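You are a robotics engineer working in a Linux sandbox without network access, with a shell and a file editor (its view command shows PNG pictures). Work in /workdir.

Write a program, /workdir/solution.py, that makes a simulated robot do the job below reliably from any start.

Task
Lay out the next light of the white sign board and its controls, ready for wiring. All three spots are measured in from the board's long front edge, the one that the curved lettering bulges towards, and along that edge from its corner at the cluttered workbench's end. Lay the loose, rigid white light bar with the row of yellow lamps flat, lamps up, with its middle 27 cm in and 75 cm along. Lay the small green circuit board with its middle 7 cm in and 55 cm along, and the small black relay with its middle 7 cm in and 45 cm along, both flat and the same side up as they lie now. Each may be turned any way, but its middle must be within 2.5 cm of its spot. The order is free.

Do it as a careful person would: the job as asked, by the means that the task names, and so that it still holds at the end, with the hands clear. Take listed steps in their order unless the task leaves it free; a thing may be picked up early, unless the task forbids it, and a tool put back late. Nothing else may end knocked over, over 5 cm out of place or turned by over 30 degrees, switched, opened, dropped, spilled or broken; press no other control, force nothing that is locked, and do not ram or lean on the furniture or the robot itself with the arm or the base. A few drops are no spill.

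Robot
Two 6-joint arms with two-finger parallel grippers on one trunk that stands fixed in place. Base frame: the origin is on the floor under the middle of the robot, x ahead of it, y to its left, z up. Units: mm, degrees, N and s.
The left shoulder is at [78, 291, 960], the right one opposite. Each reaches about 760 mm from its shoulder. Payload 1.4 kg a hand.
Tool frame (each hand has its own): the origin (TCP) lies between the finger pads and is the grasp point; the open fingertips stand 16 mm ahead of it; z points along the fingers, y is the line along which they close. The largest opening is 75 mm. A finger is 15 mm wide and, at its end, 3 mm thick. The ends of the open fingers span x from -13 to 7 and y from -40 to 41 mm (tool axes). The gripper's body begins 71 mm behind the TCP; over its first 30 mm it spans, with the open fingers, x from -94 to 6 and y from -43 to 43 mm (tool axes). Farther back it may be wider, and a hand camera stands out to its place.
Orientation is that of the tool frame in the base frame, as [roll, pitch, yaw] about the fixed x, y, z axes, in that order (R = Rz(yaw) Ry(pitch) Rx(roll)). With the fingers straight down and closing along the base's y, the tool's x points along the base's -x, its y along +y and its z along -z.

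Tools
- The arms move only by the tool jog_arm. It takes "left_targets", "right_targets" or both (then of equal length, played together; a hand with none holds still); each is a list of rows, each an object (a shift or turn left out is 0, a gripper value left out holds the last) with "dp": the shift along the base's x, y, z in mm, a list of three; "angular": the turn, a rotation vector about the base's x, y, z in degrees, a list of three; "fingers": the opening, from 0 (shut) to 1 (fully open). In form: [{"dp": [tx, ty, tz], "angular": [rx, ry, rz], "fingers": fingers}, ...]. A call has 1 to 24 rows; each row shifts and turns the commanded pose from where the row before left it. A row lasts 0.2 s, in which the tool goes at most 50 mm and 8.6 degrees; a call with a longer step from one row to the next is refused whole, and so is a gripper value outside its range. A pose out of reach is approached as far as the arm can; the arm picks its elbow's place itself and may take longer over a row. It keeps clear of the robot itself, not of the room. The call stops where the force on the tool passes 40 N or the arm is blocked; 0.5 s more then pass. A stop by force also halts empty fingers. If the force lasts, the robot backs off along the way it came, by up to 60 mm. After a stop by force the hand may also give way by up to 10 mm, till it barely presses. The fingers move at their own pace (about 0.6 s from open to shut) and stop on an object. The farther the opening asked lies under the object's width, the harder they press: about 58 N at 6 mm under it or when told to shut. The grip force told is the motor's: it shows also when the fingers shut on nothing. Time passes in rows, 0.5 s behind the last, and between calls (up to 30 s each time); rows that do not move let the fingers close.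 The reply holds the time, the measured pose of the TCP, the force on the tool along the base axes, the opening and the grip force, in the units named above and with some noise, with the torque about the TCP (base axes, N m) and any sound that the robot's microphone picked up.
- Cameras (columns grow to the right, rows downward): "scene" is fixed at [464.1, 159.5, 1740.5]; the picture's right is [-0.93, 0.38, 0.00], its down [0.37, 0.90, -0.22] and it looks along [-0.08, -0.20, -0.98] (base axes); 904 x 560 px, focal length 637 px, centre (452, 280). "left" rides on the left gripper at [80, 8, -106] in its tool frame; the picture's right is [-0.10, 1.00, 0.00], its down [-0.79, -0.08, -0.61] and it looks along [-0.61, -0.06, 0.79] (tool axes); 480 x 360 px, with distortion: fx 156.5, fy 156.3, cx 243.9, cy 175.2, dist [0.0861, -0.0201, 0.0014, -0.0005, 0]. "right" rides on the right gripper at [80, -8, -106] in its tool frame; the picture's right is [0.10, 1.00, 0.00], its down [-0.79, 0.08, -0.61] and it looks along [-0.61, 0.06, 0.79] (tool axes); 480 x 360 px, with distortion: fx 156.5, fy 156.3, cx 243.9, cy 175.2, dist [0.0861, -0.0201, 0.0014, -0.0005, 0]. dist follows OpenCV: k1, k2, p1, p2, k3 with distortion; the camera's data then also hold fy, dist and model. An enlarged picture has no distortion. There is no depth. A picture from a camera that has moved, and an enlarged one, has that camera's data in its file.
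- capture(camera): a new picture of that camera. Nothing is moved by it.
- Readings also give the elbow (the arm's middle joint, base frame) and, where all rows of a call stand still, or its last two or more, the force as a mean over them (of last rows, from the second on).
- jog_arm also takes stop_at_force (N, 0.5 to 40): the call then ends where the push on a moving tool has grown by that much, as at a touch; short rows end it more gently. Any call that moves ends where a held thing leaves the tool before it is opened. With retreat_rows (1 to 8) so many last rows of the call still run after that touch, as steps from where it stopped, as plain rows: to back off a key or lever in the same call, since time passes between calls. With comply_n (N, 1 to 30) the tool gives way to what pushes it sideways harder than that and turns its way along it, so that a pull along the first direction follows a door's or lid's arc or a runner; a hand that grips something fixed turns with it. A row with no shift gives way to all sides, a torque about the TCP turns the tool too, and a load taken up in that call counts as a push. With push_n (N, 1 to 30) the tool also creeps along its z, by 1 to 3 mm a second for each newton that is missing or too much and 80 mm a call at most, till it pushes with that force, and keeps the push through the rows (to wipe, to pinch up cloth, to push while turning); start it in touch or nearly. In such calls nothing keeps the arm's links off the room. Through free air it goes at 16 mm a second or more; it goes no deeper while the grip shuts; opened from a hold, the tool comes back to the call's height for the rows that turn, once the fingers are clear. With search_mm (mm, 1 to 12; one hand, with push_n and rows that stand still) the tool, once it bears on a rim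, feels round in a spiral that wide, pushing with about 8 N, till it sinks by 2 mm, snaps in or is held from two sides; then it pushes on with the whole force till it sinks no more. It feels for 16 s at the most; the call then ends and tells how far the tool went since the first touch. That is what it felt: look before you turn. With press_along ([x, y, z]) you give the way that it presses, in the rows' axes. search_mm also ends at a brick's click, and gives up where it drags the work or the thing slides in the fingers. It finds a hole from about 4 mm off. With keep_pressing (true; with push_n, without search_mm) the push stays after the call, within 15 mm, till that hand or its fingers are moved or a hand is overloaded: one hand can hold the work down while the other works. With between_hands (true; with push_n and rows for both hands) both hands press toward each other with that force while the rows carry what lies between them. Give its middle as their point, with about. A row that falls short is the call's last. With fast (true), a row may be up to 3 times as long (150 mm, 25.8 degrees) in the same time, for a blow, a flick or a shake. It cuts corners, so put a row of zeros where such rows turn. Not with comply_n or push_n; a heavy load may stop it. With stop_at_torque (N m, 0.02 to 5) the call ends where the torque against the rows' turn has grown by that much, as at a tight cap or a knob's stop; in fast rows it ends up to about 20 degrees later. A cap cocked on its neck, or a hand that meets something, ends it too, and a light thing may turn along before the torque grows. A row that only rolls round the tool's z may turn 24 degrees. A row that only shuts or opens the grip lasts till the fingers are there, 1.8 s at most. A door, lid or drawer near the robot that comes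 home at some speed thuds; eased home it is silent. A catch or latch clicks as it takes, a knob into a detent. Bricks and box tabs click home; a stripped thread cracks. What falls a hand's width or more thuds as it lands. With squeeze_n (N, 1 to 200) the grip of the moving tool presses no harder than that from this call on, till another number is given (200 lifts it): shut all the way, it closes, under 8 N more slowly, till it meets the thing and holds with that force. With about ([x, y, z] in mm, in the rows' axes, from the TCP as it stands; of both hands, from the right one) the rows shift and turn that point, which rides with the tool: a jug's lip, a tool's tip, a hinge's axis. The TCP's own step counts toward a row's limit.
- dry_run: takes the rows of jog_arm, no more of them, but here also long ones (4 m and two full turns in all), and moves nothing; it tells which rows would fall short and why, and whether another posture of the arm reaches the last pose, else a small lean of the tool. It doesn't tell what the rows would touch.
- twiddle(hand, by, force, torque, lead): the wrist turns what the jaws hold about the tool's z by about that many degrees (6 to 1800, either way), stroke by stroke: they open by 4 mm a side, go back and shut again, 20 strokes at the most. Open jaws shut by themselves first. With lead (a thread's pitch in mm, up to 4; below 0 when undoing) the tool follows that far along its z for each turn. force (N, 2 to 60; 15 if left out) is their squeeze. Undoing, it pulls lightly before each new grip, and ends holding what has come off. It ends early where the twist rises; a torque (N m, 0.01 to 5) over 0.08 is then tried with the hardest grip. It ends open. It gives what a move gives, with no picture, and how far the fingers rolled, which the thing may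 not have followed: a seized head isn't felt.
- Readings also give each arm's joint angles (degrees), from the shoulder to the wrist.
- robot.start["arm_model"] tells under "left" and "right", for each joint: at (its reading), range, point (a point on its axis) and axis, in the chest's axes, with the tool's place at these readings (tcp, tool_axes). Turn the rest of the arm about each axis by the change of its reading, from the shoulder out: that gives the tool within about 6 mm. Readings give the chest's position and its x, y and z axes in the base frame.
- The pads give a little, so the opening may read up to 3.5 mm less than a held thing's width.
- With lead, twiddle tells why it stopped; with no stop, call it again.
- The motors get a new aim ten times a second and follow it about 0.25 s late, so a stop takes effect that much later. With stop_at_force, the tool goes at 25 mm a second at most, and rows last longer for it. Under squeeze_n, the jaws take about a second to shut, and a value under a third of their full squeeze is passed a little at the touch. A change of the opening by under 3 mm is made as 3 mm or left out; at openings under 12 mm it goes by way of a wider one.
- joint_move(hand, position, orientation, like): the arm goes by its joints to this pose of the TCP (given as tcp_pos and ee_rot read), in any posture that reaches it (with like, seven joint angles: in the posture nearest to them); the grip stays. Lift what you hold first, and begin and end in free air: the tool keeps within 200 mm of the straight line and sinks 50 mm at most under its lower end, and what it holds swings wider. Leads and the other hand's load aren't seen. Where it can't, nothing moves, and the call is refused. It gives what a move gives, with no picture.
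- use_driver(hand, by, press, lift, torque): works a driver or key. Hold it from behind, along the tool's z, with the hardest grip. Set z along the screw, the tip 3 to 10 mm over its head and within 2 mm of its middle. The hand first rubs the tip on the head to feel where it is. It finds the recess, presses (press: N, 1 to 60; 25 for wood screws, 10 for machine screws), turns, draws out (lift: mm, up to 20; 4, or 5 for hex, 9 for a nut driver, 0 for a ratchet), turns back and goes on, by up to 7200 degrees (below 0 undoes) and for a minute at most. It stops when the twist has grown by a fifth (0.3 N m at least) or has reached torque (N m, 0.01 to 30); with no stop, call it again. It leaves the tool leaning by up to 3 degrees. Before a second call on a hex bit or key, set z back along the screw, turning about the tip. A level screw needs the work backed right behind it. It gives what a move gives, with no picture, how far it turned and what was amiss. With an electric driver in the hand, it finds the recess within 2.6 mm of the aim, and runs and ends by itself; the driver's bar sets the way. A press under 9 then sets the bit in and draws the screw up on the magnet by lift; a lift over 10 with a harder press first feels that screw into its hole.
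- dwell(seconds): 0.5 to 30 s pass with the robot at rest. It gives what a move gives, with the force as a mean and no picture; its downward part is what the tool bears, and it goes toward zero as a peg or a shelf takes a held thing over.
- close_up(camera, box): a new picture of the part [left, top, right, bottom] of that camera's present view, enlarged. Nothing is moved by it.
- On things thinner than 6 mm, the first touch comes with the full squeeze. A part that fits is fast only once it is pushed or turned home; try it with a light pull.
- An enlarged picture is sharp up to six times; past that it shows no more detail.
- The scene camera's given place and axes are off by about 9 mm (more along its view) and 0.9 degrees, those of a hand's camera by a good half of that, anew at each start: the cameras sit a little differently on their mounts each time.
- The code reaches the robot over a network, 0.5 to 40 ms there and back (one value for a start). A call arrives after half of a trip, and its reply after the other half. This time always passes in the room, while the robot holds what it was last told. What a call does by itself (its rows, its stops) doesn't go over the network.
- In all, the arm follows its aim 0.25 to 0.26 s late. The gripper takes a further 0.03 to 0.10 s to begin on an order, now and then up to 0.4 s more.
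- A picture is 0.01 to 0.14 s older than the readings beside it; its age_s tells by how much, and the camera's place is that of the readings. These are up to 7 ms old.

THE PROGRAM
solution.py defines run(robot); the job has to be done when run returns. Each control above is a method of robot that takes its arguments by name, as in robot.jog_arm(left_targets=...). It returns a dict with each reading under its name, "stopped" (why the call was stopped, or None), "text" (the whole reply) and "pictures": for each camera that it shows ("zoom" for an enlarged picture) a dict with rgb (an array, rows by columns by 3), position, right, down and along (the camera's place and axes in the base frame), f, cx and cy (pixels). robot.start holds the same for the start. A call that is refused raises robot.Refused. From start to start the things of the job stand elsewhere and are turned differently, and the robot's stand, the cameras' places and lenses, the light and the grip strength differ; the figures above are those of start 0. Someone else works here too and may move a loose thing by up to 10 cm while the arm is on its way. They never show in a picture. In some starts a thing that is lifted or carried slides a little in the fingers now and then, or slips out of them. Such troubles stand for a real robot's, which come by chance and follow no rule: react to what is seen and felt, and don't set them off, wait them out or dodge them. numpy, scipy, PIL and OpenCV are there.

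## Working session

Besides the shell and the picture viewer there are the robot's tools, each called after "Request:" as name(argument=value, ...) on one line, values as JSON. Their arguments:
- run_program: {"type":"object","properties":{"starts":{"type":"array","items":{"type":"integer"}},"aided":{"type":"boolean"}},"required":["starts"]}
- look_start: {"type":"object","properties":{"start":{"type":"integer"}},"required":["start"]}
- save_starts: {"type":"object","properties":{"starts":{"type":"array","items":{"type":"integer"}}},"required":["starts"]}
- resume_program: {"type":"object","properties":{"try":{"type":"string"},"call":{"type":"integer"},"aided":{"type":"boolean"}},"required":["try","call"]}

Start 0 reads:
time: 0.0
left_tcp_pos: [296.8, 155.8, 985.3]
left_ee_rot: [179.8, 0.4, -180.0]
left_wrist_force: [0.1, 0.2, -0.8]
left_wrist_torque: [0.0, 0.02, 0.0]
left_opening: 75.1
left_grip_force: 0.1
left_joint angles: [27.4, 9.2, 0.0, 93.4, 77.2, 90.4, 27.4]
left_elbow: [115.0, 271.1, 1220.9]
right_tcp_pos: [304.5, -134.5, 985.5]
right_ee_rot: [179.6, 0.0, -179.9]
right_wrist_force: [-0.8, -1.1, 0.0]
right_wrist_torque: [0.0, 0.02, 0.05]
right_opening: 75.1
right_grip_force: 0.0
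right_joint angles: [29.7, 13.0, 0.0, 88.8, 77.9, 89.6, 29.6]
right_elbow: [128.9, -260.9, 1217.1]
chest position: [0.1, 0.0, 960.0]
chest axes: [[1.0, -0.0002, 0.0], [0.0002, 1.0, 0.0], [0.0, 0.0, 1.0]]
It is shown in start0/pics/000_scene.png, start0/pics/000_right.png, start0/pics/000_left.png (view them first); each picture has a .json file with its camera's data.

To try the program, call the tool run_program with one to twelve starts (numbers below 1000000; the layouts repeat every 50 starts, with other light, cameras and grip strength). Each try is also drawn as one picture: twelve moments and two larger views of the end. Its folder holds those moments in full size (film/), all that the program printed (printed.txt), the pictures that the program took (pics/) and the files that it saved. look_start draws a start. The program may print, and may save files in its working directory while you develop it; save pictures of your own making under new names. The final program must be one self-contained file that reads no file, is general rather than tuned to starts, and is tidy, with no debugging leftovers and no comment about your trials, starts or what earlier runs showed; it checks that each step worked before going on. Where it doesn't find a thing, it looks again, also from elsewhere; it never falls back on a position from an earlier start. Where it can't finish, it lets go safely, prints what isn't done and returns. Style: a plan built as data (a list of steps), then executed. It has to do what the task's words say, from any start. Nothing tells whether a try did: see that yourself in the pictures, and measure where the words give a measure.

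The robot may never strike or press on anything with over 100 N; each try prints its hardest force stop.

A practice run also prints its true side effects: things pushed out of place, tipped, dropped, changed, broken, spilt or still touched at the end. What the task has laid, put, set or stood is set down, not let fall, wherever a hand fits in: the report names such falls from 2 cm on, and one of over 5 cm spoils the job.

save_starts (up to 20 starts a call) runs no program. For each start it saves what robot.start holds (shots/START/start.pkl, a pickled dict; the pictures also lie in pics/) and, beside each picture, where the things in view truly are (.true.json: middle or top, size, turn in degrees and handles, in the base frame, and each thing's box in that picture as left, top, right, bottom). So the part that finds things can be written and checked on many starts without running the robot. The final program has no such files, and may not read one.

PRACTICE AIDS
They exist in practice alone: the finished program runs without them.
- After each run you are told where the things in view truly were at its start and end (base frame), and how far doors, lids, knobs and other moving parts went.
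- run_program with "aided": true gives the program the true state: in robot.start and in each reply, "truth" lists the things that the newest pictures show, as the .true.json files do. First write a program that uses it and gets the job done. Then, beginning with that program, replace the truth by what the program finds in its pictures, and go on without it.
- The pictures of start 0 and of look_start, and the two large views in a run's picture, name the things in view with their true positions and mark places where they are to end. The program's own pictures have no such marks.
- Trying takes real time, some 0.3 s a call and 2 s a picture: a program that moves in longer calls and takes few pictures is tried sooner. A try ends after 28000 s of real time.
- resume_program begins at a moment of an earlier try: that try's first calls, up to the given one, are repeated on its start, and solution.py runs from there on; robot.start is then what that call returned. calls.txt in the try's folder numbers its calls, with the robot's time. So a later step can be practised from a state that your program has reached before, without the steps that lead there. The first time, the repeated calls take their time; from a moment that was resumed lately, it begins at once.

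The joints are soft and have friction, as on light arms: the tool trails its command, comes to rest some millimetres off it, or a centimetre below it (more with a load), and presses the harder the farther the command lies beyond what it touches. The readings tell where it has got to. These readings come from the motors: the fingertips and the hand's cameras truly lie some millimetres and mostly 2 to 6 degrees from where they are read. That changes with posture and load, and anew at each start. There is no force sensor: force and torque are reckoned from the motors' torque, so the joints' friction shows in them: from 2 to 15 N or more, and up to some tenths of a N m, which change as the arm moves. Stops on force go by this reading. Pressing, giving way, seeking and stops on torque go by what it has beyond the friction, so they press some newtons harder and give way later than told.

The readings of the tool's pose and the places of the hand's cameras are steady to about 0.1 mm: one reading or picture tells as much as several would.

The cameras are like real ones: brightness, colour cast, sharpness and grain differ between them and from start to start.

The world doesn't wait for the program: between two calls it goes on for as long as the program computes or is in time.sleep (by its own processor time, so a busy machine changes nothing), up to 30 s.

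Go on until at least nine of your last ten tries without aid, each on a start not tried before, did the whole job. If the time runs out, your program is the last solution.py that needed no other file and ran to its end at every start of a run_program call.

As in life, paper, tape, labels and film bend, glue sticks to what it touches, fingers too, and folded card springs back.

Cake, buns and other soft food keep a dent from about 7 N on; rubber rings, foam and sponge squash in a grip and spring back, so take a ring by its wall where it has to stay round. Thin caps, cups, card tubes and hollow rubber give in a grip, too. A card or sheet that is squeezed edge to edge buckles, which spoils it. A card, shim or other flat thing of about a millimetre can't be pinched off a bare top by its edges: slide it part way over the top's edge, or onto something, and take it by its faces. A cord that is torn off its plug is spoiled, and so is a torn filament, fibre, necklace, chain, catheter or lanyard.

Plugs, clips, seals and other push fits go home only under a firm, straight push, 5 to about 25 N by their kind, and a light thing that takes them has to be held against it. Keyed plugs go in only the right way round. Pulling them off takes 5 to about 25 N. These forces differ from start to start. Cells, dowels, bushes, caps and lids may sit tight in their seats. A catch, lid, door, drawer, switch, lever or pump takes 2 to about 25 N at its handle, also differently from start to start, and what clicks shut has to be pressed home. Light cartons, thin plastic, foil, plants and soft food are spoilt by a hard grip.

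```bash
cd /workdir; ls -laR . | head -50; for f in start0/pics/*.json; do echo $f; cat $f; echo; done; nproc; free -g; python3 -c "import cv2, scipy, numpy; print(cv2.__version__, scipy.__version__, numpy.__version__)"
```

```text
.:
total 16
drwxr-xr-x  4 agent agent 4096 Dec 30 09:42 .
drwxr-xr-x 22 root  root  4096 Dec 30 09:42 ..
drwxr-xr-x  2 agent agent 4096 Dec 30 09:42 pics
drwxr-xr-x  3 agent agent 4096 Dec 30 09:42 start0

./pics:
total 8
drwxr-xr-x 2 agent agent 4096 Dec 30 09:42 .
drwxr-xr-x 4 agent agent 4096 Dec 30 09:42 ..

./start0:
total 12
drwxr-xr-x 3 agent agent 4096 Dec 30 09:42 .
drwxr-xr-x 4 agent agent 4096 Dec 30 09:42 ..
drwxr-xr-x 2 agent agent 4096 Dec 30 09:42 pics

./start0/pics:
total 1080
drwxr-xr-x 2 agent agent   4096 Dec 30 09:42 .
drwxr-xr-x 3 agent agent   4096 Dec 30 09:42 ..
-rw-r--r-- 1 agent agent    275 Jan  1  1970 000_left.json
-rw-r--r-- 1 agent agent 248587 Jan  1  1970 000_left.png
-rw-r--r-- 1 agent agent    275 Jan  1  1970 000_right.json
-rw-r--r-- 1 agent agent 237175 Jan  1  1970 000_right.png
-rw-r--r-- 1 agent agent    195 Jan  1  1970 000_scene.json
-rw-r--r-- 1 agent agent 596465 Jan  1  1970 000_scene.png
start0/pics/000_left.json
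{"position": [216.8, 163.1, 1091.5], "right": [0.0985, 0.9951, 0.0042], "down": [0.7828, -0.0802, 0.617], "along": [0.6143, -0.0574, -0.7869], "f": 156.5, "cx": 243.9, "cy": 175.2, "fy": 156.3, "dist": [0.0861, -0.0201, 0.0014, -0.0005, 0], "model": "radial", "age_s": 0.089}
start0/pics/000_right.json
{"position": [225.0, -144.1, 1091.6], "right": [-0.0979, 0.9952, 0.0076], "down": [0.7867, 0.0727, 0.6131], "along": [0.6095, 0.066, -0.7901], "f": 156.5, "cx": 243.9, "cy": 175.2, "fy": 156.3, "dist": [0.0861, -0.0201, 0.0014, -0.0005, 0], "model": "radial", "age_s": 0.066}
start0/pics/000_scene.json
{"position": [464.1, 159.5, 1740.5], "right": [-0.9259, 0.3778, 0.0], "down": [0.3684, 0.903, -0.2211], "along": [-0.0835, -0.2047, -0.9753], "f": 637.2, "cx": 452.0, "cy": 280.0, "age_s": 0.077}
2
               total        used        free      shared  buff/cache   available
Mem:               3           0           3           0           0           3
Swap:              0           0           0
4.12.0 1.16.1 2.3.5
```

View /workdir/start0/pics/000_scene.png

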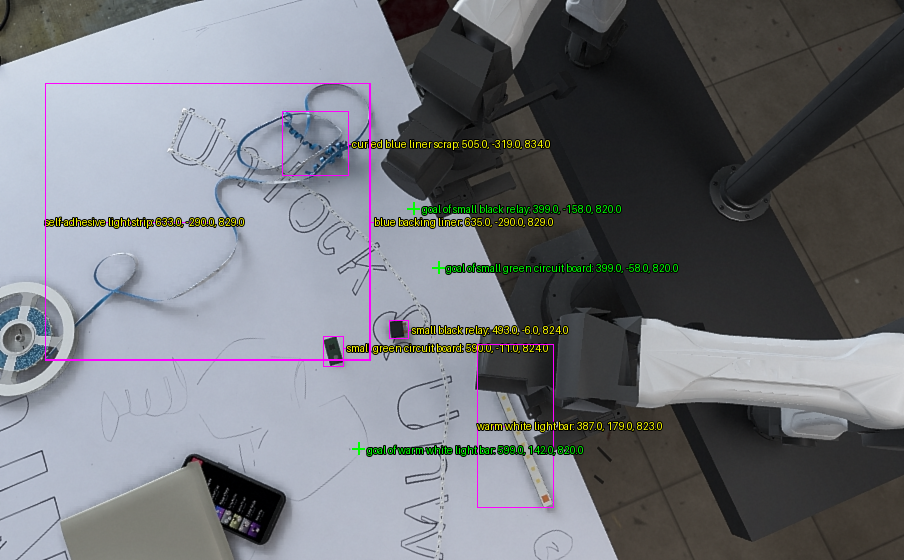

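View /workdir/start0/pics/000_right.png

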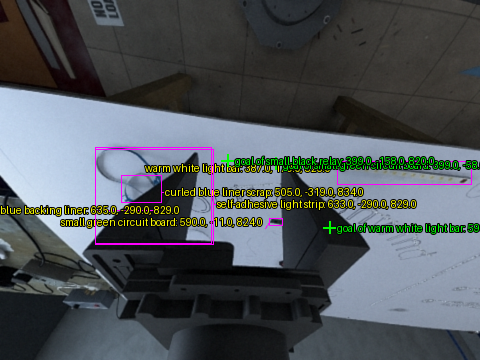

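View /workdir/start0/pics/000_left.png

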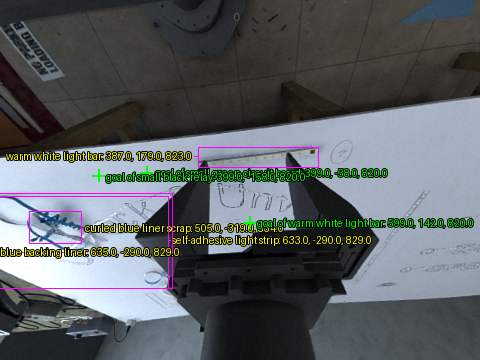

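Request:
save_starts(starts=[0,1,2,3,4,5,6,7,8,9,10,11,12,13,14,15,16,17,18,19])

```text
shots/0: start.pkl, pics/000_scene.true.json, pics/000_right.true.json, pics/000_left.true.json
shots/1: start.pkl, pics/000_scene.true.json, pics/000_right.true.json, pics/000_left.true.json
shots/2: start.pkl, pics/000_scene.true.json, pics/000_right.true.json, pics/000_left.true.json
shots/3: start.pkl, pics/000_scene.true.json, pics/000_right.true.json, pics/000_left.true.json
shots/4: start.pkl, pics/000_scene.true.json, pics/000_right.true.json, pics/000_left.true.json
shots/5: start.pkl, pics/000_scene.true.json, pics/000_right.true.json, pics/000_left.true.json
shots/6: start.pkl, pics/000_scene.true.json, pics/000_right.true.json, pics/000_left.true.json
shots/7: start.pkl, pics/000_scene.true.json, pics/000_right.true.json, pics/000_left.true.json
shots/8: start.pkl, pics/000_scene.true.json, pics/000_right.true.json, pics/000_left.true.json
shots/9: start.pkl, pics/000_scene.true.json, pics/000_right.true.json, pics/000_left.true.json
shots/10: start.pkl, pics/000_scene.true.json, pics/000_right.true.json, pics/000_left.true.json
shots/11: start.pkl, pics/000_scene.true.json, pics/000_right.true.json, pics/000_left.true.json
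shots/12: start.pkl, pics/000_scene.true.json, pics/000_right.true.json, pics/000_left.true.json
shots/13: start.pkl, pics/000_scene.true.json, pics/000_right.true.json, pics/000_left.true.json
shots/14: start.pkl, pics/000_scene.true.json, pics/000_right.true.json, pics/000_left.true.json
shots/15: start.pkl, pics/000_scene.true.json, pics/000_right.true.json, pics/000_left.true.json
shots/16: start.pkl, pics/000_scene.true.json, pics/000_right.true.json, pics/000_left.true.json
shots/17: start.pkl, pics/000_scene.true.json, pics/000_right.true.json, pics/000_left.true.json
shots/18: start.pkl, pics/000_scene.true.json, pics/000_right.true.json, pics/000_left.true.json
shots/19: start.pkl, pics/000_scene.true.json, pics/000_right.true.json, pics/000_left.true.json
```

Request:
look_start(start=1)

```text
time: 0.0
left_tcp_pos: [279.2, 436.2, 983.5]
left_ee_rot: [179.5, -0.1, -179.9]
left_wrist_force: [-0.1, 0.1, 0.7]
left_wrist_torque: [0.03, 0.0, 0.0]
left_opening: 75.0
left_grip_force: 0.2
left_joint angles: [-27.1, 5.1, 0.0, 98.5, 76.2, 90.5, -27.0]
left_elbow: [99.1, 320.0, 1222.9]
right_tcp_pos: [293.8, -157.1, 985.1]
right_ee_rot: [179.7, -0.1, -179.9]
right_wrist_force: [0.1, -0.8, 0.6]
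right_wrist_torque: [0.03, 0.0, -0.02]
right_opening: 75.0
right_grip_force: 0.1
right_joint angles: [27.1, 8.8, 0.0, 94.0, 77.2, 89.7, 27.0]
right_elbow: [114.4, -273.0, 1221.1]
chest position: [-0.1, -0.1, 960.0]
chest axes: [[1.0, -0.0002, 0.0], [0.0002, 1.0, 0.0], [0.0, 0.0, 1.0]]
pictures: runs/002_start1/pics/000_scene.png, runs/002_start1/pics/000_right.png, runs/002_start1/pics/000_left.png
```

```bash
cd /workdir; ls -R shots/0 runs; cat shots/0/pics/000_scene.true.json; echo; cat shots/0/pics/000_left.true.json; echo; python3 -c "
import pickle
s=pickle.load(open('shots/0/start.pkl','rb'))
for k,v in s.items():
    if k=='pictures':
        for c,p in v.items(): print(c,{a:(b if a!='rgb' else b.shape) for a,b in p.items()})
    else: print(k,repr(v))
"
```

```text
runs:
002_start1

runs/002_start1:
pics

runs/002_start1/pics:
000_left.json
000_left.png
000_right.json
000_right.png
000_scene.json
000_scene.png

shots/0:
pics
start.pkl

shots/0/pics:
000_left.json
000_left.png
000_left.true.json
000_right.json
000_right.png
000_right.true.json
000_scene.json
000_scene.png
000_scene.true.json
{"time_s": 0.0, "things": [{"name": "small green circuit board", "centre": [590.0, -11.0, 824.0], "size": [40.0, 20.0, 8.0], "yaw": 86.0, "tilt": 0, "foot_top_z": [820.0, 828.0], "box": [323, 336, 343, 366]}, {"name": "sign board", "top": [740.0, 0.0, 820.0], "size": [1200.0, 780.0], "yaw": -90.0}, {"name": "small black relay", "centre": [493.0, -6.0, 824.0], "size": [19.0, 24.0, 9.0], "yaw": -14.0, "tilt": 0, "foot_top_z": [820.0, 829.0], "box": [389, 320, 408, 338]}, {"name": "warm white light bar", "centre": [387.0, 179.0, 823.0], "size": [240.0, 14.0, 6.0], "yaw": -90.0, "tilt": 0, "foot_top_z": [820.0, 826.0], "box": [477, 344, 553, 507]}, {"name": "curled blue liner scrap",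 "centre": [505.0, -319.0, 834.0], "corners": [[538.0, -392.0, 837.0], [526.0, -279.0, 829.0], [460.0, -300.0, 831.0], [535.0, -392.0, 838.0]], "top_z": 852.0, "own_corners": [[538.0, -392.0, 837.0], [535.0, -289.0, 829.0], [539.0, -287.0, 827.0], [538.0, -387.0, 837.0]], "lies_open": 0.66, "box": [282, 111, 348, 175]}, {"name": "self-adhesive light strip", "centre": [633.0, -290.0, 829.0], "corners": [[981.0, -155.0, 829.0], [981.0, -155.0, 829.0], [412.0, -343.0, 821.0], [451.0, -418.0, 821.0]], "top_z": 849.0, "own_corners": [[602.0, -295.0, 821.0], [981.0, -155.0, 823.0], [981.0, -155.0, 829.0], [600.0, -300.0, 821.0]], "lies_open": 0.98, "box": [45, 83, 369, 359]}, {"name": "blue backing liner", "centre": [635.0, -290.0, 829.0], "corners": [[980.0, -154.0, 829.0], [980.0, -154.0, 829.0], [412.0, -342.0, 821.0], [450.0, -418.0, 821.0]], "top_z": 850.0, "own_corners": [[562.0, -279.0, 826.0], [980.0, -154.0, 823.0], [980.0, -154.0, 829.0], [561.0, -283.0, 822.0]], "lies_open": 0.99, "box": [45, 83, 370, 360]}]}
{"time_s": 0.0, "things": [{"name": "small green circuit board", "centre": [590.0, -11.0, 824.0], "size": [40.0, 20.0, 8.0], "yaw": 86.0, "tilt": 0, "foot_top_z": [820.0, 828.0]}, {"name": "sign board", "top": [740.0, 0.0, 820.0], "size": [1200.0, 780.0], "yaw": -90.0}, {"name": "small black relay", "centre": [493.0, -6.0, 824.0], "size": [19.0, 24.0, 9.0], "yaw": -14.0, "tilt": 0, "foot_top_z": [820.0, 829.0]}, {"name": "warm white light bar", "centre": [387.0, 179.0, 823.0], "size": [240.0, 14.0, 6.0], "yaw": -90.0, "tilt": 0, "foot_top_z": [820.0, 826.0], "box": [198, 147, 318, 167]}, {"name": "curled blue liner scrap", "centre": [505.0, -319.0, 834.0], "corners": [[538.0, -392.0, 837.0], [526.0, -279.0, 829.0], [460.0, -300.0, 831.0], [535.0, -392.0, 838.0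]], "top_z": 852.0, "own_corners": [[538.0, -392.0, 837.0], [535.0, -289.0, 829.0], [539.0, -287.0, 827.0], [538.0, -387.0, 837.0]], "lies_open": 0.66, "box": [29, 211, 81, 243]}, {"name": "self-adhesive light strip", "centre": [633.0, -290.0, 829.0], "corners": [[981.0, -155.0, 829.0], [981.0, -155.0, 829.0], [412.0, -343.0, 821.0], [451.0, -418.0, 821.0]], "top_z": 849.0, "own_corners": [[602.0, -295.0, 821.0], [981.0, -155.0, 823.0], [981.0, -155.0, 829.0], [600.0, -300.0, 821.0]], "lies_open": 0.98, "box": [-9, 196, 168, 288]}, {"name": "blue backing liner", "centre": [635.0, -290.0, 829.0], "corners": [[980.0, -154.0, 829.0], [980.0, -154.0, 829.0], [412.0, -342.0, 821.0], [450.0, -418.0, 821.0]], "top_z": 850.0, "own_corners": [[562.0, -279.0, 826.0], [980.0, -154.0, 823.0], [980.0, -154.0, 829.0], [561.0, -283.0, 822.0]], "lies_open": 0.99, "box": [-10, 193, 172, 288]}]}
stopped None
text 'time: 0.0\nleft_tcp_pos: [296.8, 155.8, 985.3]\nleft_ee_rot: [179.8, 0.4, -180.0]\nleft_wrist_force: [0.1, 0.2, -0.8]\nleft_wrist_torque: [0.0, 0.02, 0.0]\nleft_opening: 75.1\nleft_grip_force: 0.1\nleft_joint angles: [27.4, 9.2, 0.0, 93.4, 77.2, 90.4, 27.4]\nleft_elbow: [115.0, 271.1, 1220.9]\nright_tcp_pos: [304.5, -134.5, 985.5]\nright_ee_rot: [179.6, 0.0, -179.9]\nright_wrist_force: [-0.8, -1.1, 0.0]\nright_wrist_torque: [0.0, 0.02, 0.05]\nright_opening: 75.1\nright_grip_force: 0.0\nright_joint angles: [29.7, 13.0, 0.0, 88.8, 77.9, 89.6, 29.6]\nright_elbow: [128.9, -260.9, 1217.1]\nchest position: [0.1, 0.0, 960.0]\nchest axes: [[1.0, -0.0002, 0.0], [0.0002, 1.0, 0.0], [0.0, 0.0, 1.0]]'
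time 0.0
left_tcp_pos [296.8, 155.8, 985.3]
left_ee_rot [179.8, 0.4, -180.0]
left_wrist_force [0.1, 0.2, -0.8]
left_wrist_torque [0.0, 0.02, 0.0]
left_opening 75.1
left_grip_force 0.1
left_joint angles [27.4, 9.2, 0.0, 93.4, 77.2, 90.4, 27.4]
left_elbow [115.0, 271.1, 1220.9]
right_tcp_pos [304.5, -134.5, 985.5]
right_ee_rot [179.6, 0.0, -179.9]
right_wrist_force [-0.8, -1.1, 0.0]
right_wrist_torque [0.0, 0.02, 0.05]
right_opening 75.1
right_grip_force 0.0
right_joint angles [29.7, 13.0, 0.0, 88.8, 77.9, 89.6, 29.6]
right_elbow [128.9, -260.9, 1217.1]
chest position [0.1, 0.0, 960.0]
chest axes [[1.0, -0.0002, 0.0], [0.0002, 1.0, 0.0], [0.0, 0.0, 1.0]]
scene {'position': array([ 464.1,  159.5, 1740.5]), 'right': array([-0.9259,  0.3778,  0.    ]), 'down': array([ 0.3684,  0.903 , -0.2211]), 'along': array([-0.0835, -0.2047, -0.9753]), 'f': 637.2, 'cx': 452.0, 'cy': 280.0, 'age_s': 0.077, 'rgb': (560, 904, 3)}
right {'position': array([ 225. , -144.1, 1091.6]), 'right': array([-0.0979,  0.9952,  0.0076]), 'down': array([0.7867, 0.0727, 0.6131]), 'along': array([ 0.6095,  0.066 , -0.7901]), 'f': 156.5, 'cx': 243.9, 'cy': 175.2, 'fy': 156.3, 'dist': array([ 0.0861, -0.0201,  0.0014, -0.0005,  0.    ]), 'model': 'radial', 'age_s': 0.066, 'rgb': (360, 480, 3)}
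left {'position': array([ 216.8,  163.1, 1091.5]), 'right': array([0.0985, 0.9951, 0.0042]), 'down': array([ 0.7828, -0.0802,  0.617 ]), 'along': array([ 0.6143, -0.0574, -0.7869]), 'f': 156.5, 'cx': 243.9, 'cy': 175.2, 'fy': 156.3, 'dist': array([ 0.0861, -0.0201,  0.0014, -0.0005,  0.    ]), 'model': 'radial', 'age_s': 0.089, 'rgb': (360, 480, 3)}
arm_model {'left': {'at': [27.41, 9.17, 0.0, 93.38, 77.17, 90.41, 27.4], 'range': [[-148.0, 173.0], [-88.0, 118.0], [0.0, 0.0], [2.0, 175.0], [-88.0, 88.0], [2.0, 178.0], [-118.0, 118.0]], 'point': [[60.0, 300.0, -40.9], [77.7, 290.8, 0.0], [77.7, 290.8, 0.0], [115.1, 271.4, 260.6], [338.9, 155.3, 266.0], [374.3, 137.0, 192.1], [339.5, 155.3, 156.7]], 'axis': [[0.0, 0.0, -1.0], [0.4604, 0.8877, 0.0], [0.0, 0.0, 0.0], [0.4604, 0.8877, 0.0], [0.4604, 0.8877, 0.0], [0.8877, -0.4604, 0.0048], [-0.0076, -0.0041, 1.0]], 'slides': [False, False, False, False, False, False, False], 'tcp': [296.5, 155.9, 25.3], 'tool_axes': [[-1.0, 0.0002, -0.0076], [0.0002, 1.0, 0.0041], [0.0076, 0.0041, -1.0]]}, 'right': {'at': [29.68, 13.01, 0.0, 88.78, 77.95, 89.64, 29.6], 'range': [[-148.0, 173.0], [-88.0, 118.0], [0.0, 0.0], [2.0, 175.0], [-88.0, 88.0], [2.0, 178.0], [-118.0, 118.0]], 'point': [[60.0, -300.0, -40.9], [77.4, -290.1, 0.0], [77.4, -290.1, 0.0], [129.0, -260.6, 257.2], [348.0, -135.8, 265.9], [382.6, -116.1, 192.1], [348.3, -135.4, 156.6]], 'axis': [[0.0, 0.0, 1.0], [-0.4952, 0.8688, 0.0], [0.0, 0.0, 0.0], [-0.4952, 0.8688, 0.0], [-0.4952, 0.8688, 0.0], [-0.8688, -0.4952, -0.0046], [0.0008, 0.0078, -1.0]], 'slides': [False, False, False, False, False, False, False], 'tcp': [304.4, -134.4, 25.6], 'tool_axes': [[-1.0, -0.0014, -0.0009], [-0.0014, 1.0, 0.0078], [0.0008, 0.0078, -1.0]]}}
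```

View /workdir/runs/002_start1/pics/000_scene.png

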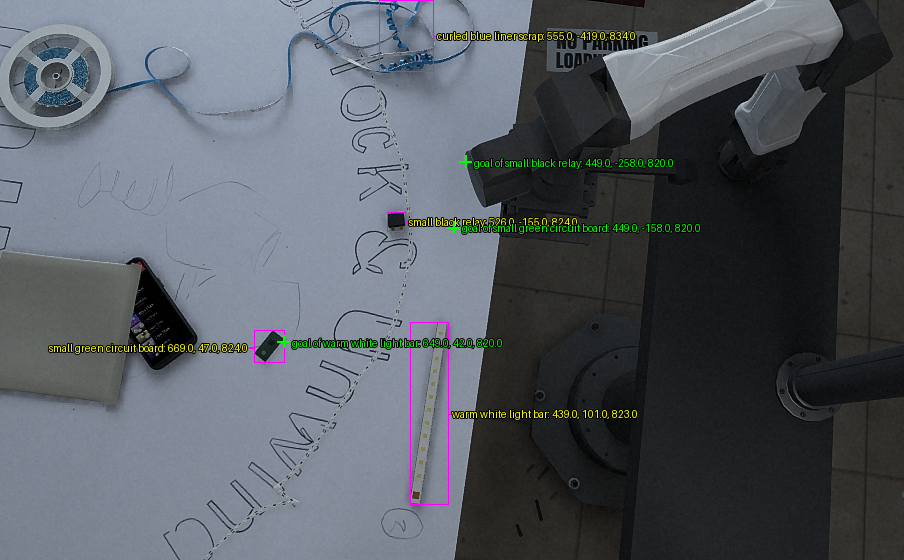

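```bash
cd /workdir; cat > summ.py <<'E'
import json,pickle,sys,glob,numpy as np
for s in sorted(int(p.split('/')[1]) for p in glob.glob('shots/*')):
    t={}
    for c in ['scene','left','right']:
        for th in json.load(open(f'shots/{s}/pics/000_{c}.true.json'))['things']:
            t.setdefault(th['name'],th)
    st=pickle.load(open(f'shots/{s}/start.pkl','rb'))
    b=t['sign board']
    f=lambda n:(t[n]['centre'],t[n]['yaw'],t[n]['size']) if n in t else None
    print(s,b['top'],b['yaw'],b['size'],'pcb',f('small green circuit board'),'rel',f('small black relay'),'bar',f('warm white light bar'))
    p=st['pictures']['scene']
    print('    cam',p['position'],p['along'],p['f'],p['rgb'].shape,'L',st['left_tcp_pos'],'R',st['right_tcp_pos'],st['chest position'], [k for k in t if k not in('sign board','small green circuit board','small black relay','warm white light bar','curled blue liner scrap','self-adhesive light strip','blue backing liner')])
E
python3 summ.py
cat > mont.py <<'E'
import sys,cv2,numpy as np
def mont(ims,cols,scale,out):
    ims=[cv2.resize(i,None,fx=scale,fy=scale,interpolation=cv2.INTER_AREA if scale<1 else cv2.INTER_CUBIC) for i in ims]
    h=max(i.shape[0] for i in ims);w=max(i.shape[1] for i in ims)
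    rows=(len(ims)+cols-1)//cols
    M=np.zeros((rows*h,cols*w,3),np.uint8)
    for k,i in enumerate(ims):
        M[k//cols*h:k//cols*h+i.shape[0],k%cols*w:k%cols*w+i.shape[1]]=i
    cv2.imwrite(out,M)
if __name__=='__main__':
    out=sys.argv[1];cols=int(sys.argv[2]);sc=float(sys.argv[3])
    ims=[]
    for f in sys.argv[4:]:
        i=cv2.imread(f); cv2.putText(i,f[-34:],(5,20),0,0.6,(0,255,255),2); ims.append(i)
    mont(ims,cols,sc,out)
E
mkdir -p my; python3 mont.py my/m1.png 4 0.5 shots/{0..19}/pics/000_scene.png
```

```text
0 [740.0, 0.0, 820.0] -90.0 [1200.0, 780.0] pcb ([590.0, -11.0, 824.0], 86.0, [40.0, 20.0, 8.0]) rel ([493.0, -6.0, 824.0], -14.0, [19.0, 24.0, 9.0]) bar ([387.0, 179.0, 823.0], -90.0, [240.0, 14.0, 6.0])
    cam [ 464.1  159.5 1740.5] [-0.0835 -0.2047 -0.9753] 637.2 (560, 904, 3) L [296.8, 155.8, 985.3] R [304.5, -134.5, 985.5] [0.1, 0.0, 960.0] []
1 [790.0, -100.0, 820.0] -90.0 [1200.0, 780.0] pcb ([669.0, 47.0, 824.0], 62.0, [40.0, 20.0, 8.0]) rel ([526.0, -155.0, 824.0], -74.0, [19.0, 24.0, 9.0]) bar ([439.0, 101.0, 823.0], -90.0, [240.0, 14.0, 6.0])
    cam [ 398.4  143.6 1826.5] [ 0.039  -0.2209 -0.9745] 743.4 (560, 904, 3) L [279.2, 436.2, 983.5] R [293.8, -157.1, 985.1] [-0.1, -0.1, 960.0] []
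2 [790.0, -50.0, 820.0] -90.0 [1200.0, 780.0] pcb ([661.0, -19.0, 824.0], -99.0, [40.0, 20.0, 8.0]) rel ([767.0, -164.0, 824.0], 59.0, [19.0, 24.0, 9.0]) bar ([534.0, 96.0, 824.0], -90.0, [240.0, 14.0, 6.0])
    cam [ 723.9  244.4 1810.5] [-0.205  -0.3454 -0.9158] 733.7 (560, 904, 3) L [275.2, 442.6, 982.7] R [334.9, -206.0, 985.4] [0.1, 0.1, 959.9] []
3 [740.0, 0.0, 820.0] -90.0 [1200.0, 780.0] pcb ([535.0, 11.0, 824.0], -133.0, [40.0, 20.0, 8.0]) rel ([473.0, -50.0, 824.0], 173.0, [19.0, 24.0, 9.0]) bar ([494.0, 208.0, 824.0], -90.0, [240.0, 14.0, 6.0])
    cam [ 495.   317.4 2079.3] [-0.0915 -0.2389 -0.9667] 769.3 (560, 904, 3) L [253.2, 102.2, 1023.7] R [308.1, -121.8, 985.9] [-0.1, 0.0, 960.1] []
4 [740.0, -50.0, 820.0] -90.0 [1200.0, 780.0] pcb ([515.0, 103.0, 824.0], -24.0, [40.0, 20.0, 8.0]) rel ([696.0, -58.0, 824.0], 117.0, [19.0, 24.0, 9.0]) bar ([423.0, 234.0, 823.0], -90.0, [240.0, 14.0, 6.0])
    cam [ 599.1  202.4 1797.6] [-0.1452 -0.2867 -0.947 ] 567.0 (560, 904, 3) L [294.6, 154.2, 1014.8] R [304.6, -134.1, 985.7] [0.1, 0.2, 960.0] []
5 [740.0, -50.0, 820.0] -90.0 [1200.0, 780.0] pcb ([548.0, -147.0, 824.0], -107.0, [40.0, 20.0, 8.0]) rel ([644.0, -179.0, 824.0], 143.0, [19.0, 24.0, 9.0]) bar ([378.0, 295.0, 823.0], -90.0, [240.0, 14.0, 6.0])
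    cam [ 638.3  330.5 1764.5] [-0.1913 -0.3623 -0.9122] 588.1 (560, 904, 3) L [265.4, 58.9, 985.8] R [250.7, -104.5, 1027.0] [0.1, 0.0, 959.9] []
6 [740.0, -50.0, 820.0] -90.0 [1200.0, 780.0] pcb ([601.0, 93.0, 824.0], -119.0, [40.0, 20.0, 8.0]) rel ([619.0, -4.0, 824.0], 123.0, [19.0, 24.0, 9.0]) bar ([362.0, 62.0, 823.0], -90.0, [240.0, 14.0, 6.0])
    cam [ 536.2 -285.8 1673.9] [-0.2105  0.3161 -0.9251] 769.3 (560, 904, 3) L [315.4, 104.8, 986.3] R [300.9, -141.2, 985.0] [-0.1, -0.0, 960.0] []
7 [790.0, 0.0, 820.0] -90.0 [1200.0, 780.0] pcb ([698.0, -13.0, 824.0], -108.0, [40.0, 20.0, 8.0]) rel ([609.0, -137.0, 824.0], 119.0, [19.0, 24.0, 9.0]) bar ([488.0, 315.0, 823.0], -90.0, [240.0, 14.0, 6.0])
    cam [ 231.   321.3 1767.1] [ 0.1984 -0.32   -0.9264] 611.6 (560, 904, 3) L [236.3, 135.6, 1033.9] R [310.9, -118.0, 985.4] [-0.1, 0.3, 960.1] []
8 [690.0, -50.0, 820.0] -90.0 [1200.0, 780.0] pcb ([610.0, 34.0, 824.0], 57.0, [40.0, 20.0, 8.0]) rel ([665.0, -188.0, 824.0], -1.0, [19.0, 24.0, 9.0]) bar ([427.0, 156.0, 824.0], -90.0, [240.0, 14.0, 6.0])
    cam [ 566.2   19.5 1790.6] [-0.2529 -0.1002 -0.9623] 635.5 (560, 904, 3) L [311.6, 110.4, 985.1] R [282.9, -177.6, 1009.9] [-0.1, -0.1, 960.1] []
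9 [740.0, 0.0, 820.0] -90.0 [1200.0, 780.0] pcb ([619.0, 146.0, 824.0], 97.0, [40.0, 20.0, 8.0]) rel ([503.0, -99.0, 824.0], 123.0, [19.0, 24.0, 9.0]) bar ([355.0, 94.0, 823.0], -90.0, [240.0, 14.0, 6.0])
    cam [ 506.9  -85.8 1717.2] [-0.1525  0.1201 -0.981 ] 769.3 (560, 904, 3) L [311.9, 118.4, 986.2] R [295.2, -152.5, 985.3] [0.1, 0.0, 959.9] []
10 [690.0, -50.0, 820.0] -90.0 [1200.0, 780.0] pcb ([442.0, -33.0, 824.0], 168.0, [40.0, 20.0, 8.0]) rel ([619.0, -50.0, 824.0], 64.0, [19.0, 24.0, 9.0]) bar ([439.0, 146.0, 824.0], -90.0, [240.0, 14.0, 6.0])
    cam [ 593.4  258.4 1710.3] [-0.223  -0.3658 -0.9036] 613.5 (560, 904, 3) L [308.5, 128.2, 985.8] R [309.5, -120.2, 985.7] [-0.1, -0.1, 959.9] []
11 [690.0, -50.0, 820.0] -90.0 [1200.0, 780.0] pcb ([446.0, -112.0, 824.0], 136.0, [40.0, 20.0, 8.0]) rel ([660.0, -70.0, 824.0], 105.0, [19.0, 24.0, 9.0]) bar ([339.0, 206.0, 823.0], -90.0, [240.0, 14.0, 6.0])
    cam [ 622.1  -97.8 1814.2] [-0.2587  0.1064 -0.9601] 671.0 (560, 904, 3) L [265.9, 64.4, 985.8] R [249.8, -477.7, 983.6] [0.1, -0.2, 960.1] []
12 [690.0, -50.0, 820.0] -90.0 [1200.0, 780.0] pcb ([549.0, -20.0, 824.0], -114.0, [40.0, 20.0, 8.0]) rel ([472.0, -62.0, 824.0], -121.0, [19.0, 24.0, 9.0]) bar ([384.0, 154.0, 823.0], -90.0, [240.0, 14.0, 6.0])
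    cam [ 403.4    9.4 1753.3] [-0.119   0.0262 -0.9925] 619.1 (560, 904, 3) L [258.8, 80.6, 1020.9] R [293.4, -156.1, 985.4] [-0.0, 0.2, 960.0] []
13 [740.0, -50.0, 820.0] -90.0 [1200.0, 780.0] pcb ([577.0, 20.0, 824.0], -130.0, [40.0, 20.0, 8.0]) rel ([525.0, -60.0, 824.0], -38.0, [19.0, 24.0, 9.0]) bar ([411.0, 58.0, 823.0], -90.0, [240.0, 14.0, 6.0])
    cam [ 533.8  -68.2 2053.2] [-0.1579  0.0256 -0.9871] 769.3 (560, 904, 3) L [309.6, 123.6, 986.5] R [300.7, -141.0, 985.2] [-0.1, -0.0, 959.9] []
14 [740.0, 0.0, 820.0] -90.0 [1200.0, 780.0] pcb ([527.0, -13.0, 824.0], 148.0, [40.0, 20.0, 8.0]) rel ([585.0, 32.0, 824.0], 134.0, [19.0, 24.0, 9.0]) bar ([367.0, 340.0, 823.0], -90.0, [240.0, 14.0, 6.0])
    cam [ 681.6  137.4 1762.3] [-0.3755 -0.042  -0.9259] 746.0 (560, 904, 3) L [295.4, 155.1, 985.5] R [308.1, -125.6, 986.1] [0.0, -0.2, 960.1] []
15 [740.0, -100.0, 820.0] -90.0 [1200.0, 780.0] pcb ([575.0, 73.0, 824.0], 5.0, [40.0, 20.0, 8.0]) rel ([492.0, -167.0, 824.0], 67.0, [19.0, 24.0, 9.0]) bar ([416.0, 168.0, 823.0], -90.0, [240.0, 14.0, 6.0])
    cam [ 515.4  208.5 1807. ] [-0.1316 -0.2748 -0.9524] 629.6 (560, 904, 3) L [278.5, 440.7, 983.3] R [300.2, -143.6, 985.4] [0.0, -0.1, 960.0] []
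16 [740.0, -50.0, 820.0] -90.0 [1200.0, 780.0] pcb ([469.0, 32.0, 825.0], 95.0, [40.0, 20.0, 8.0]) rel ([597.0, -79.0, 824.0], -113.0, [19.0, 24.0, 9.0]) bar ([371.0, 194.0, 823.0], -90.0, [240.0, 14.0, 6.0])
    cam [ 600.4  227.2 1723.3] [-0.2564 -0.3256 -0.9101] 641.8 (560, 904, 3) L [304.4, 140.1, 985.4] R [297.4, -148.8, 985.3] [0.1, -0.0, 960.1] []
17 [740.0, -50.0, 820.0] -90.0 [1200.0, 780.0] pcb ([606.0, 41.0, 824.0], -132.0, [40.0, 20.0, 8.0]) rel ([649.0, -16.0, 824.0], -33.0, [19.0, 24.0, 9.0]) bar ([380.0, 232.0, 823.0], -90.0, [240.0, 14.0, 6.0])
    cam [ 580.8   93.1 1789.9] [-0.2666 -0.0841 -0.9601] 663.6 (560, 904, 3) L [291.8, 164.9, 985.9] R [307.8, -136.7, 988.9] [0.1, 0.2, 960.1] []
18 [740.0, -50.0, 820.0] -90.0 [1200.0, 780.0] pcb ([670.0, 25.0, 824.0], 94.0, [40.0, 20.0, 8.0]) rel ([632.0, -148.0, 824.0], 174.0, [19.0, 24.0, 9.0]) bar ([393.0, 212.0, 823.0], -90.0, [240.0, 14.0, 6.0])
    cam [ 596.9  266.4 1754.2] [-0.1646 -0.3325 -0.9286] 608.5 (560, 904, 3) L [301.0, 139.6, 985.7] R [305.6, -142.7, 988.9] [-0.1, 0.1, 959.9] []
19 [740.0, 0.0, 820.0] -90.0 [1200.0, 780.0] pcb ([577.0, -17.0, 824.0], 129.0, [40.0, 20.0, 8.0]) rel ([632.0, -29.0, 824.0], 38.0, [19.0, 24.0, 9.0]) bar ([483.0, 294.0, 824.0], -90.0, [240.0, 14.0, 6.0])
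    cam [ 549.6   18.4 1864.5] [-0.1885 -0.0566 -0.9804] 714.5 (560, 904, 3) L [294.0, 157.5, 985.7] R [270.9, -450.4, 982.1] [-0.0, 0.0, 960.1] []
```

View /workdir/my/m1.png

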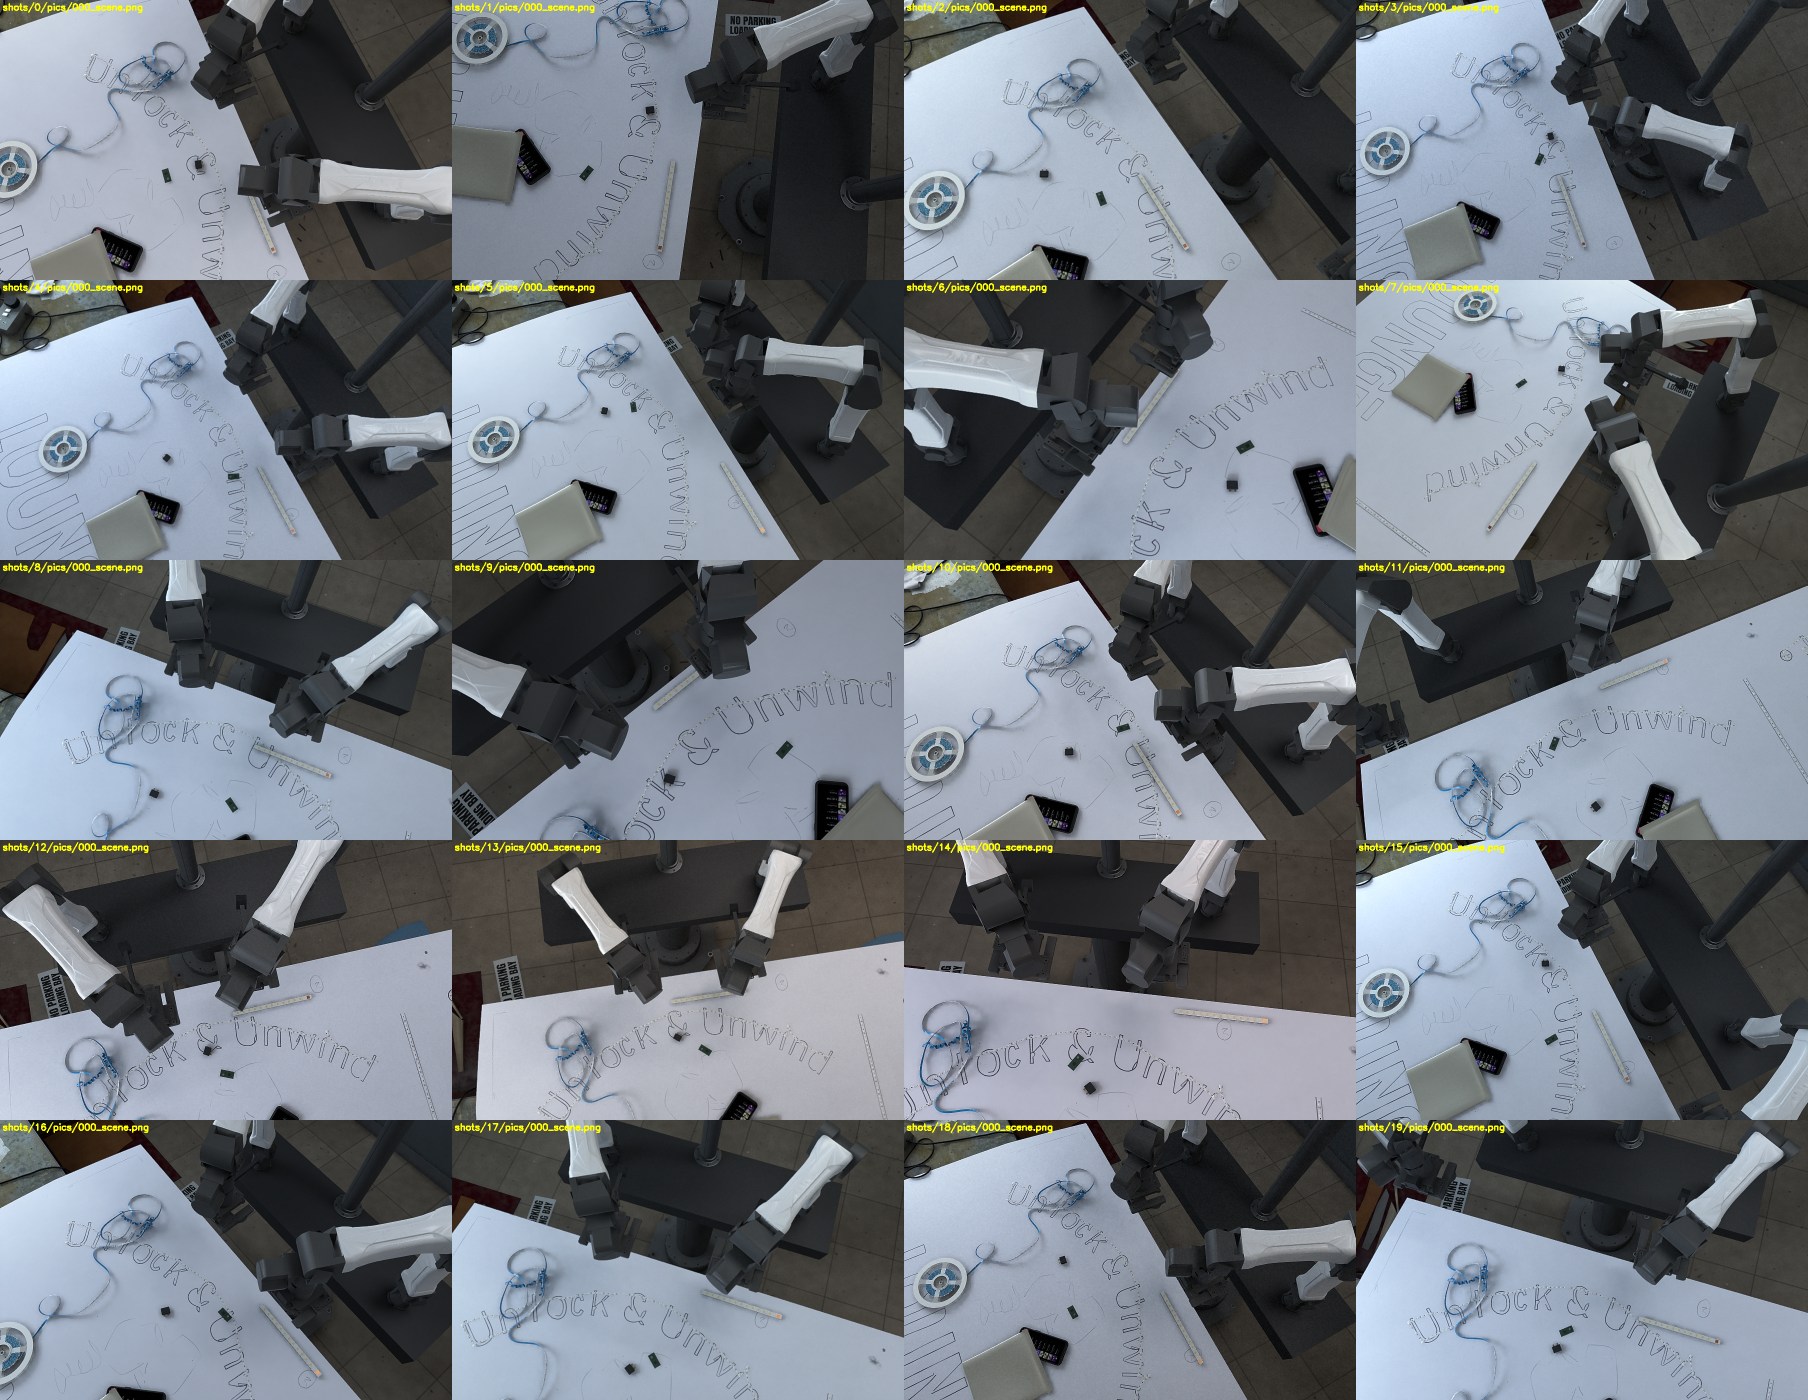

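```bash
cd /workdir; cat > kin.py <<'E'
import numpy as np,pickle
from scipy.spatial.transform import Rotation as Rot
from scipy.optimize import least_squares
class Model:
    def __init__(s,m,chest=(0,0,960)):
        k=[0,1,3,4,5,6]
        s.at=np.array(m['at'])[k]; s.rng=np.array(m['range'])[k]
        s.pt=np.array(m['point'])[k]+chest; s.ax=np.array(m['axis'])[k]; s.ax/=np.linalg.norm(s.ax,axis=1)[:,None]
        s.tcp=np.array(m['tcp'])+chest; s.R=np.array(m['tool_axes']).T
    def fk(s,q):
        R=np.eye(3);t=np.zeros(3)
        Rs=Rot.from_rotvec(s.ax*np.radians(q-s.at)[:,None]).as_matrix()
        for i in range(6):
            t=t+R@(s.pt[i]-Rs[i]@s.pt[i]);R=R@Rs[i]
        return R@s.tcp+t,R@s.R
    def ik(s,p,R,q0=None,margin=0):
        def res(q):
            pp,RR=s.fk(q);return np.r_[pp-p,200*Rot.from_matrix(RR@R.T).as_rotvec()]
        r=least_squares(res,np.clip(s.at if q0 is None else q0,s.rng[:,0]+margin+.01,s.rng[:,1]-margin-.01),bounds=(s.rng[:,0]+margin,s.rng[:,1]-margin))
        return r.x,np.linalg.norm(r.fun)
def toolR(yaw,lean):
    return (Rot.from_euler('z',yaw,degrees=True)*Rot.from_euler('y',-lean,degrees=True)).as_matrix()@np.diag([-1.,1,-1])
if __name__=='__main__':
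    st=pickle.load(open('shots/0/start.pkl','rb'))
    M=Model(st['arm_model']['right'])
    for r in [450,500,550,600,650,700,750,800]:
        out=[]
        for dy in [0,20,45,70,90,110]:
            ok=None
            for lean in range(0,61,3):
                q,e=M.ik(np.array([60+r,-300,836]),toolR(dy,lean))
                if e<0.5: ok=(lean,int(q[2]));break
            out.append(ok)
        print(r,out)
    print(M.ik(np.array([60+500,-300,836]),toolR(0,0)))
E
python3 kin.py
cat > rect.py <<'E'
import pickle,json,numpy as np,cv2
def truth(s):
    t={}
    for c in ['scene','left','right']:
        for th in json.load(open(f'shots/{s}/pics/000_{c}.true.json'))['things']: t.setdefault(th['name'],th)
    return t
def proj(p,X):
    d=X-p['position'];z=d@p['along'];x=d@p['right']/z;y=d@p['down']/z
    if 'dist' in p:
        k1,k2,p1,p2,k3=p['dist'];r2=x*x+y*y;g=1+k1*r2+k2*r2*r2
        x,y=x*g+2*p1*x*y+p2*(r2+2*x*x),y*g+p1*(r2+2*y*y)+2*p2*x*y
        x[(r2>3.2)|(z<=0)]=1e3
    return np.stack([p['cx']+p['f']*x,p['cy']+p.get('fy',p['f'])*y],-1)
def rect(p,x0,x1,y0,y1,res=1.,z=820):
    xs=np.arange(x1,x0,-res);ys=np.arange(y1,y0,-res)
    X=np.stack(list(np.meshgrid(xs,ys,indexing='ij'))+[np.full((len(xs),len(ys)),z)],-1)
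    uv=proj(p,X).astype(np.float32)
    return cv2.remap(p['rgb'],uv[...,0],uv[...,1],cv2.INTER_CUBIC)
if __name__=='__main__':
    ims=[]
    for s in [5,13]:
        st=pickle.load(open(f'shots/{s}/start.pkl','rb'));b=truth(s)['sign board']['top']
        im=rect(st['pictures']['scene'],b[0]-480,b[0]+300,b[1]-700,b[1]+700)[...,::-1].copy()
        for (a,c) in [(-411,-608),(-341,-158),(-341,-58),(-141,142)]:
            cv2.drawMarker(im,(700-c,300-a),(0,255,0))
        ims.append(im)
    cv2.imwrite('my/r.png',np.vstack(ims))
E
python3 rect.py
```

```text
450 [(0, 51), (0, 53), (0, 58), (0, 66), (0, 73), (0, 79)]
500 [(6, 26), (6, 28), (3, 13), (0, 31), (0, 46), (0, 56)]
550 [(18, 29), (18, 25), (21, 28), (33, 22), None, None]
600 [(30, 32), (30, 23), (36, 13), None, None, None]
650 [(42, 33), (42, 13), (54, 20), None, None, None]
700 [(54, 23), (57, 22), None, None, None, None]
750 [None, None, None, None, None, None]
800 [None, None, None, None, None, None]
(array([-8.00526134e-03,  7.69891493e+01,  1.37690142e+01,  8.63094799e+01,
        9.00054681e+01, -8.15327344e-03]), np.float64(13.610593929456027))
```

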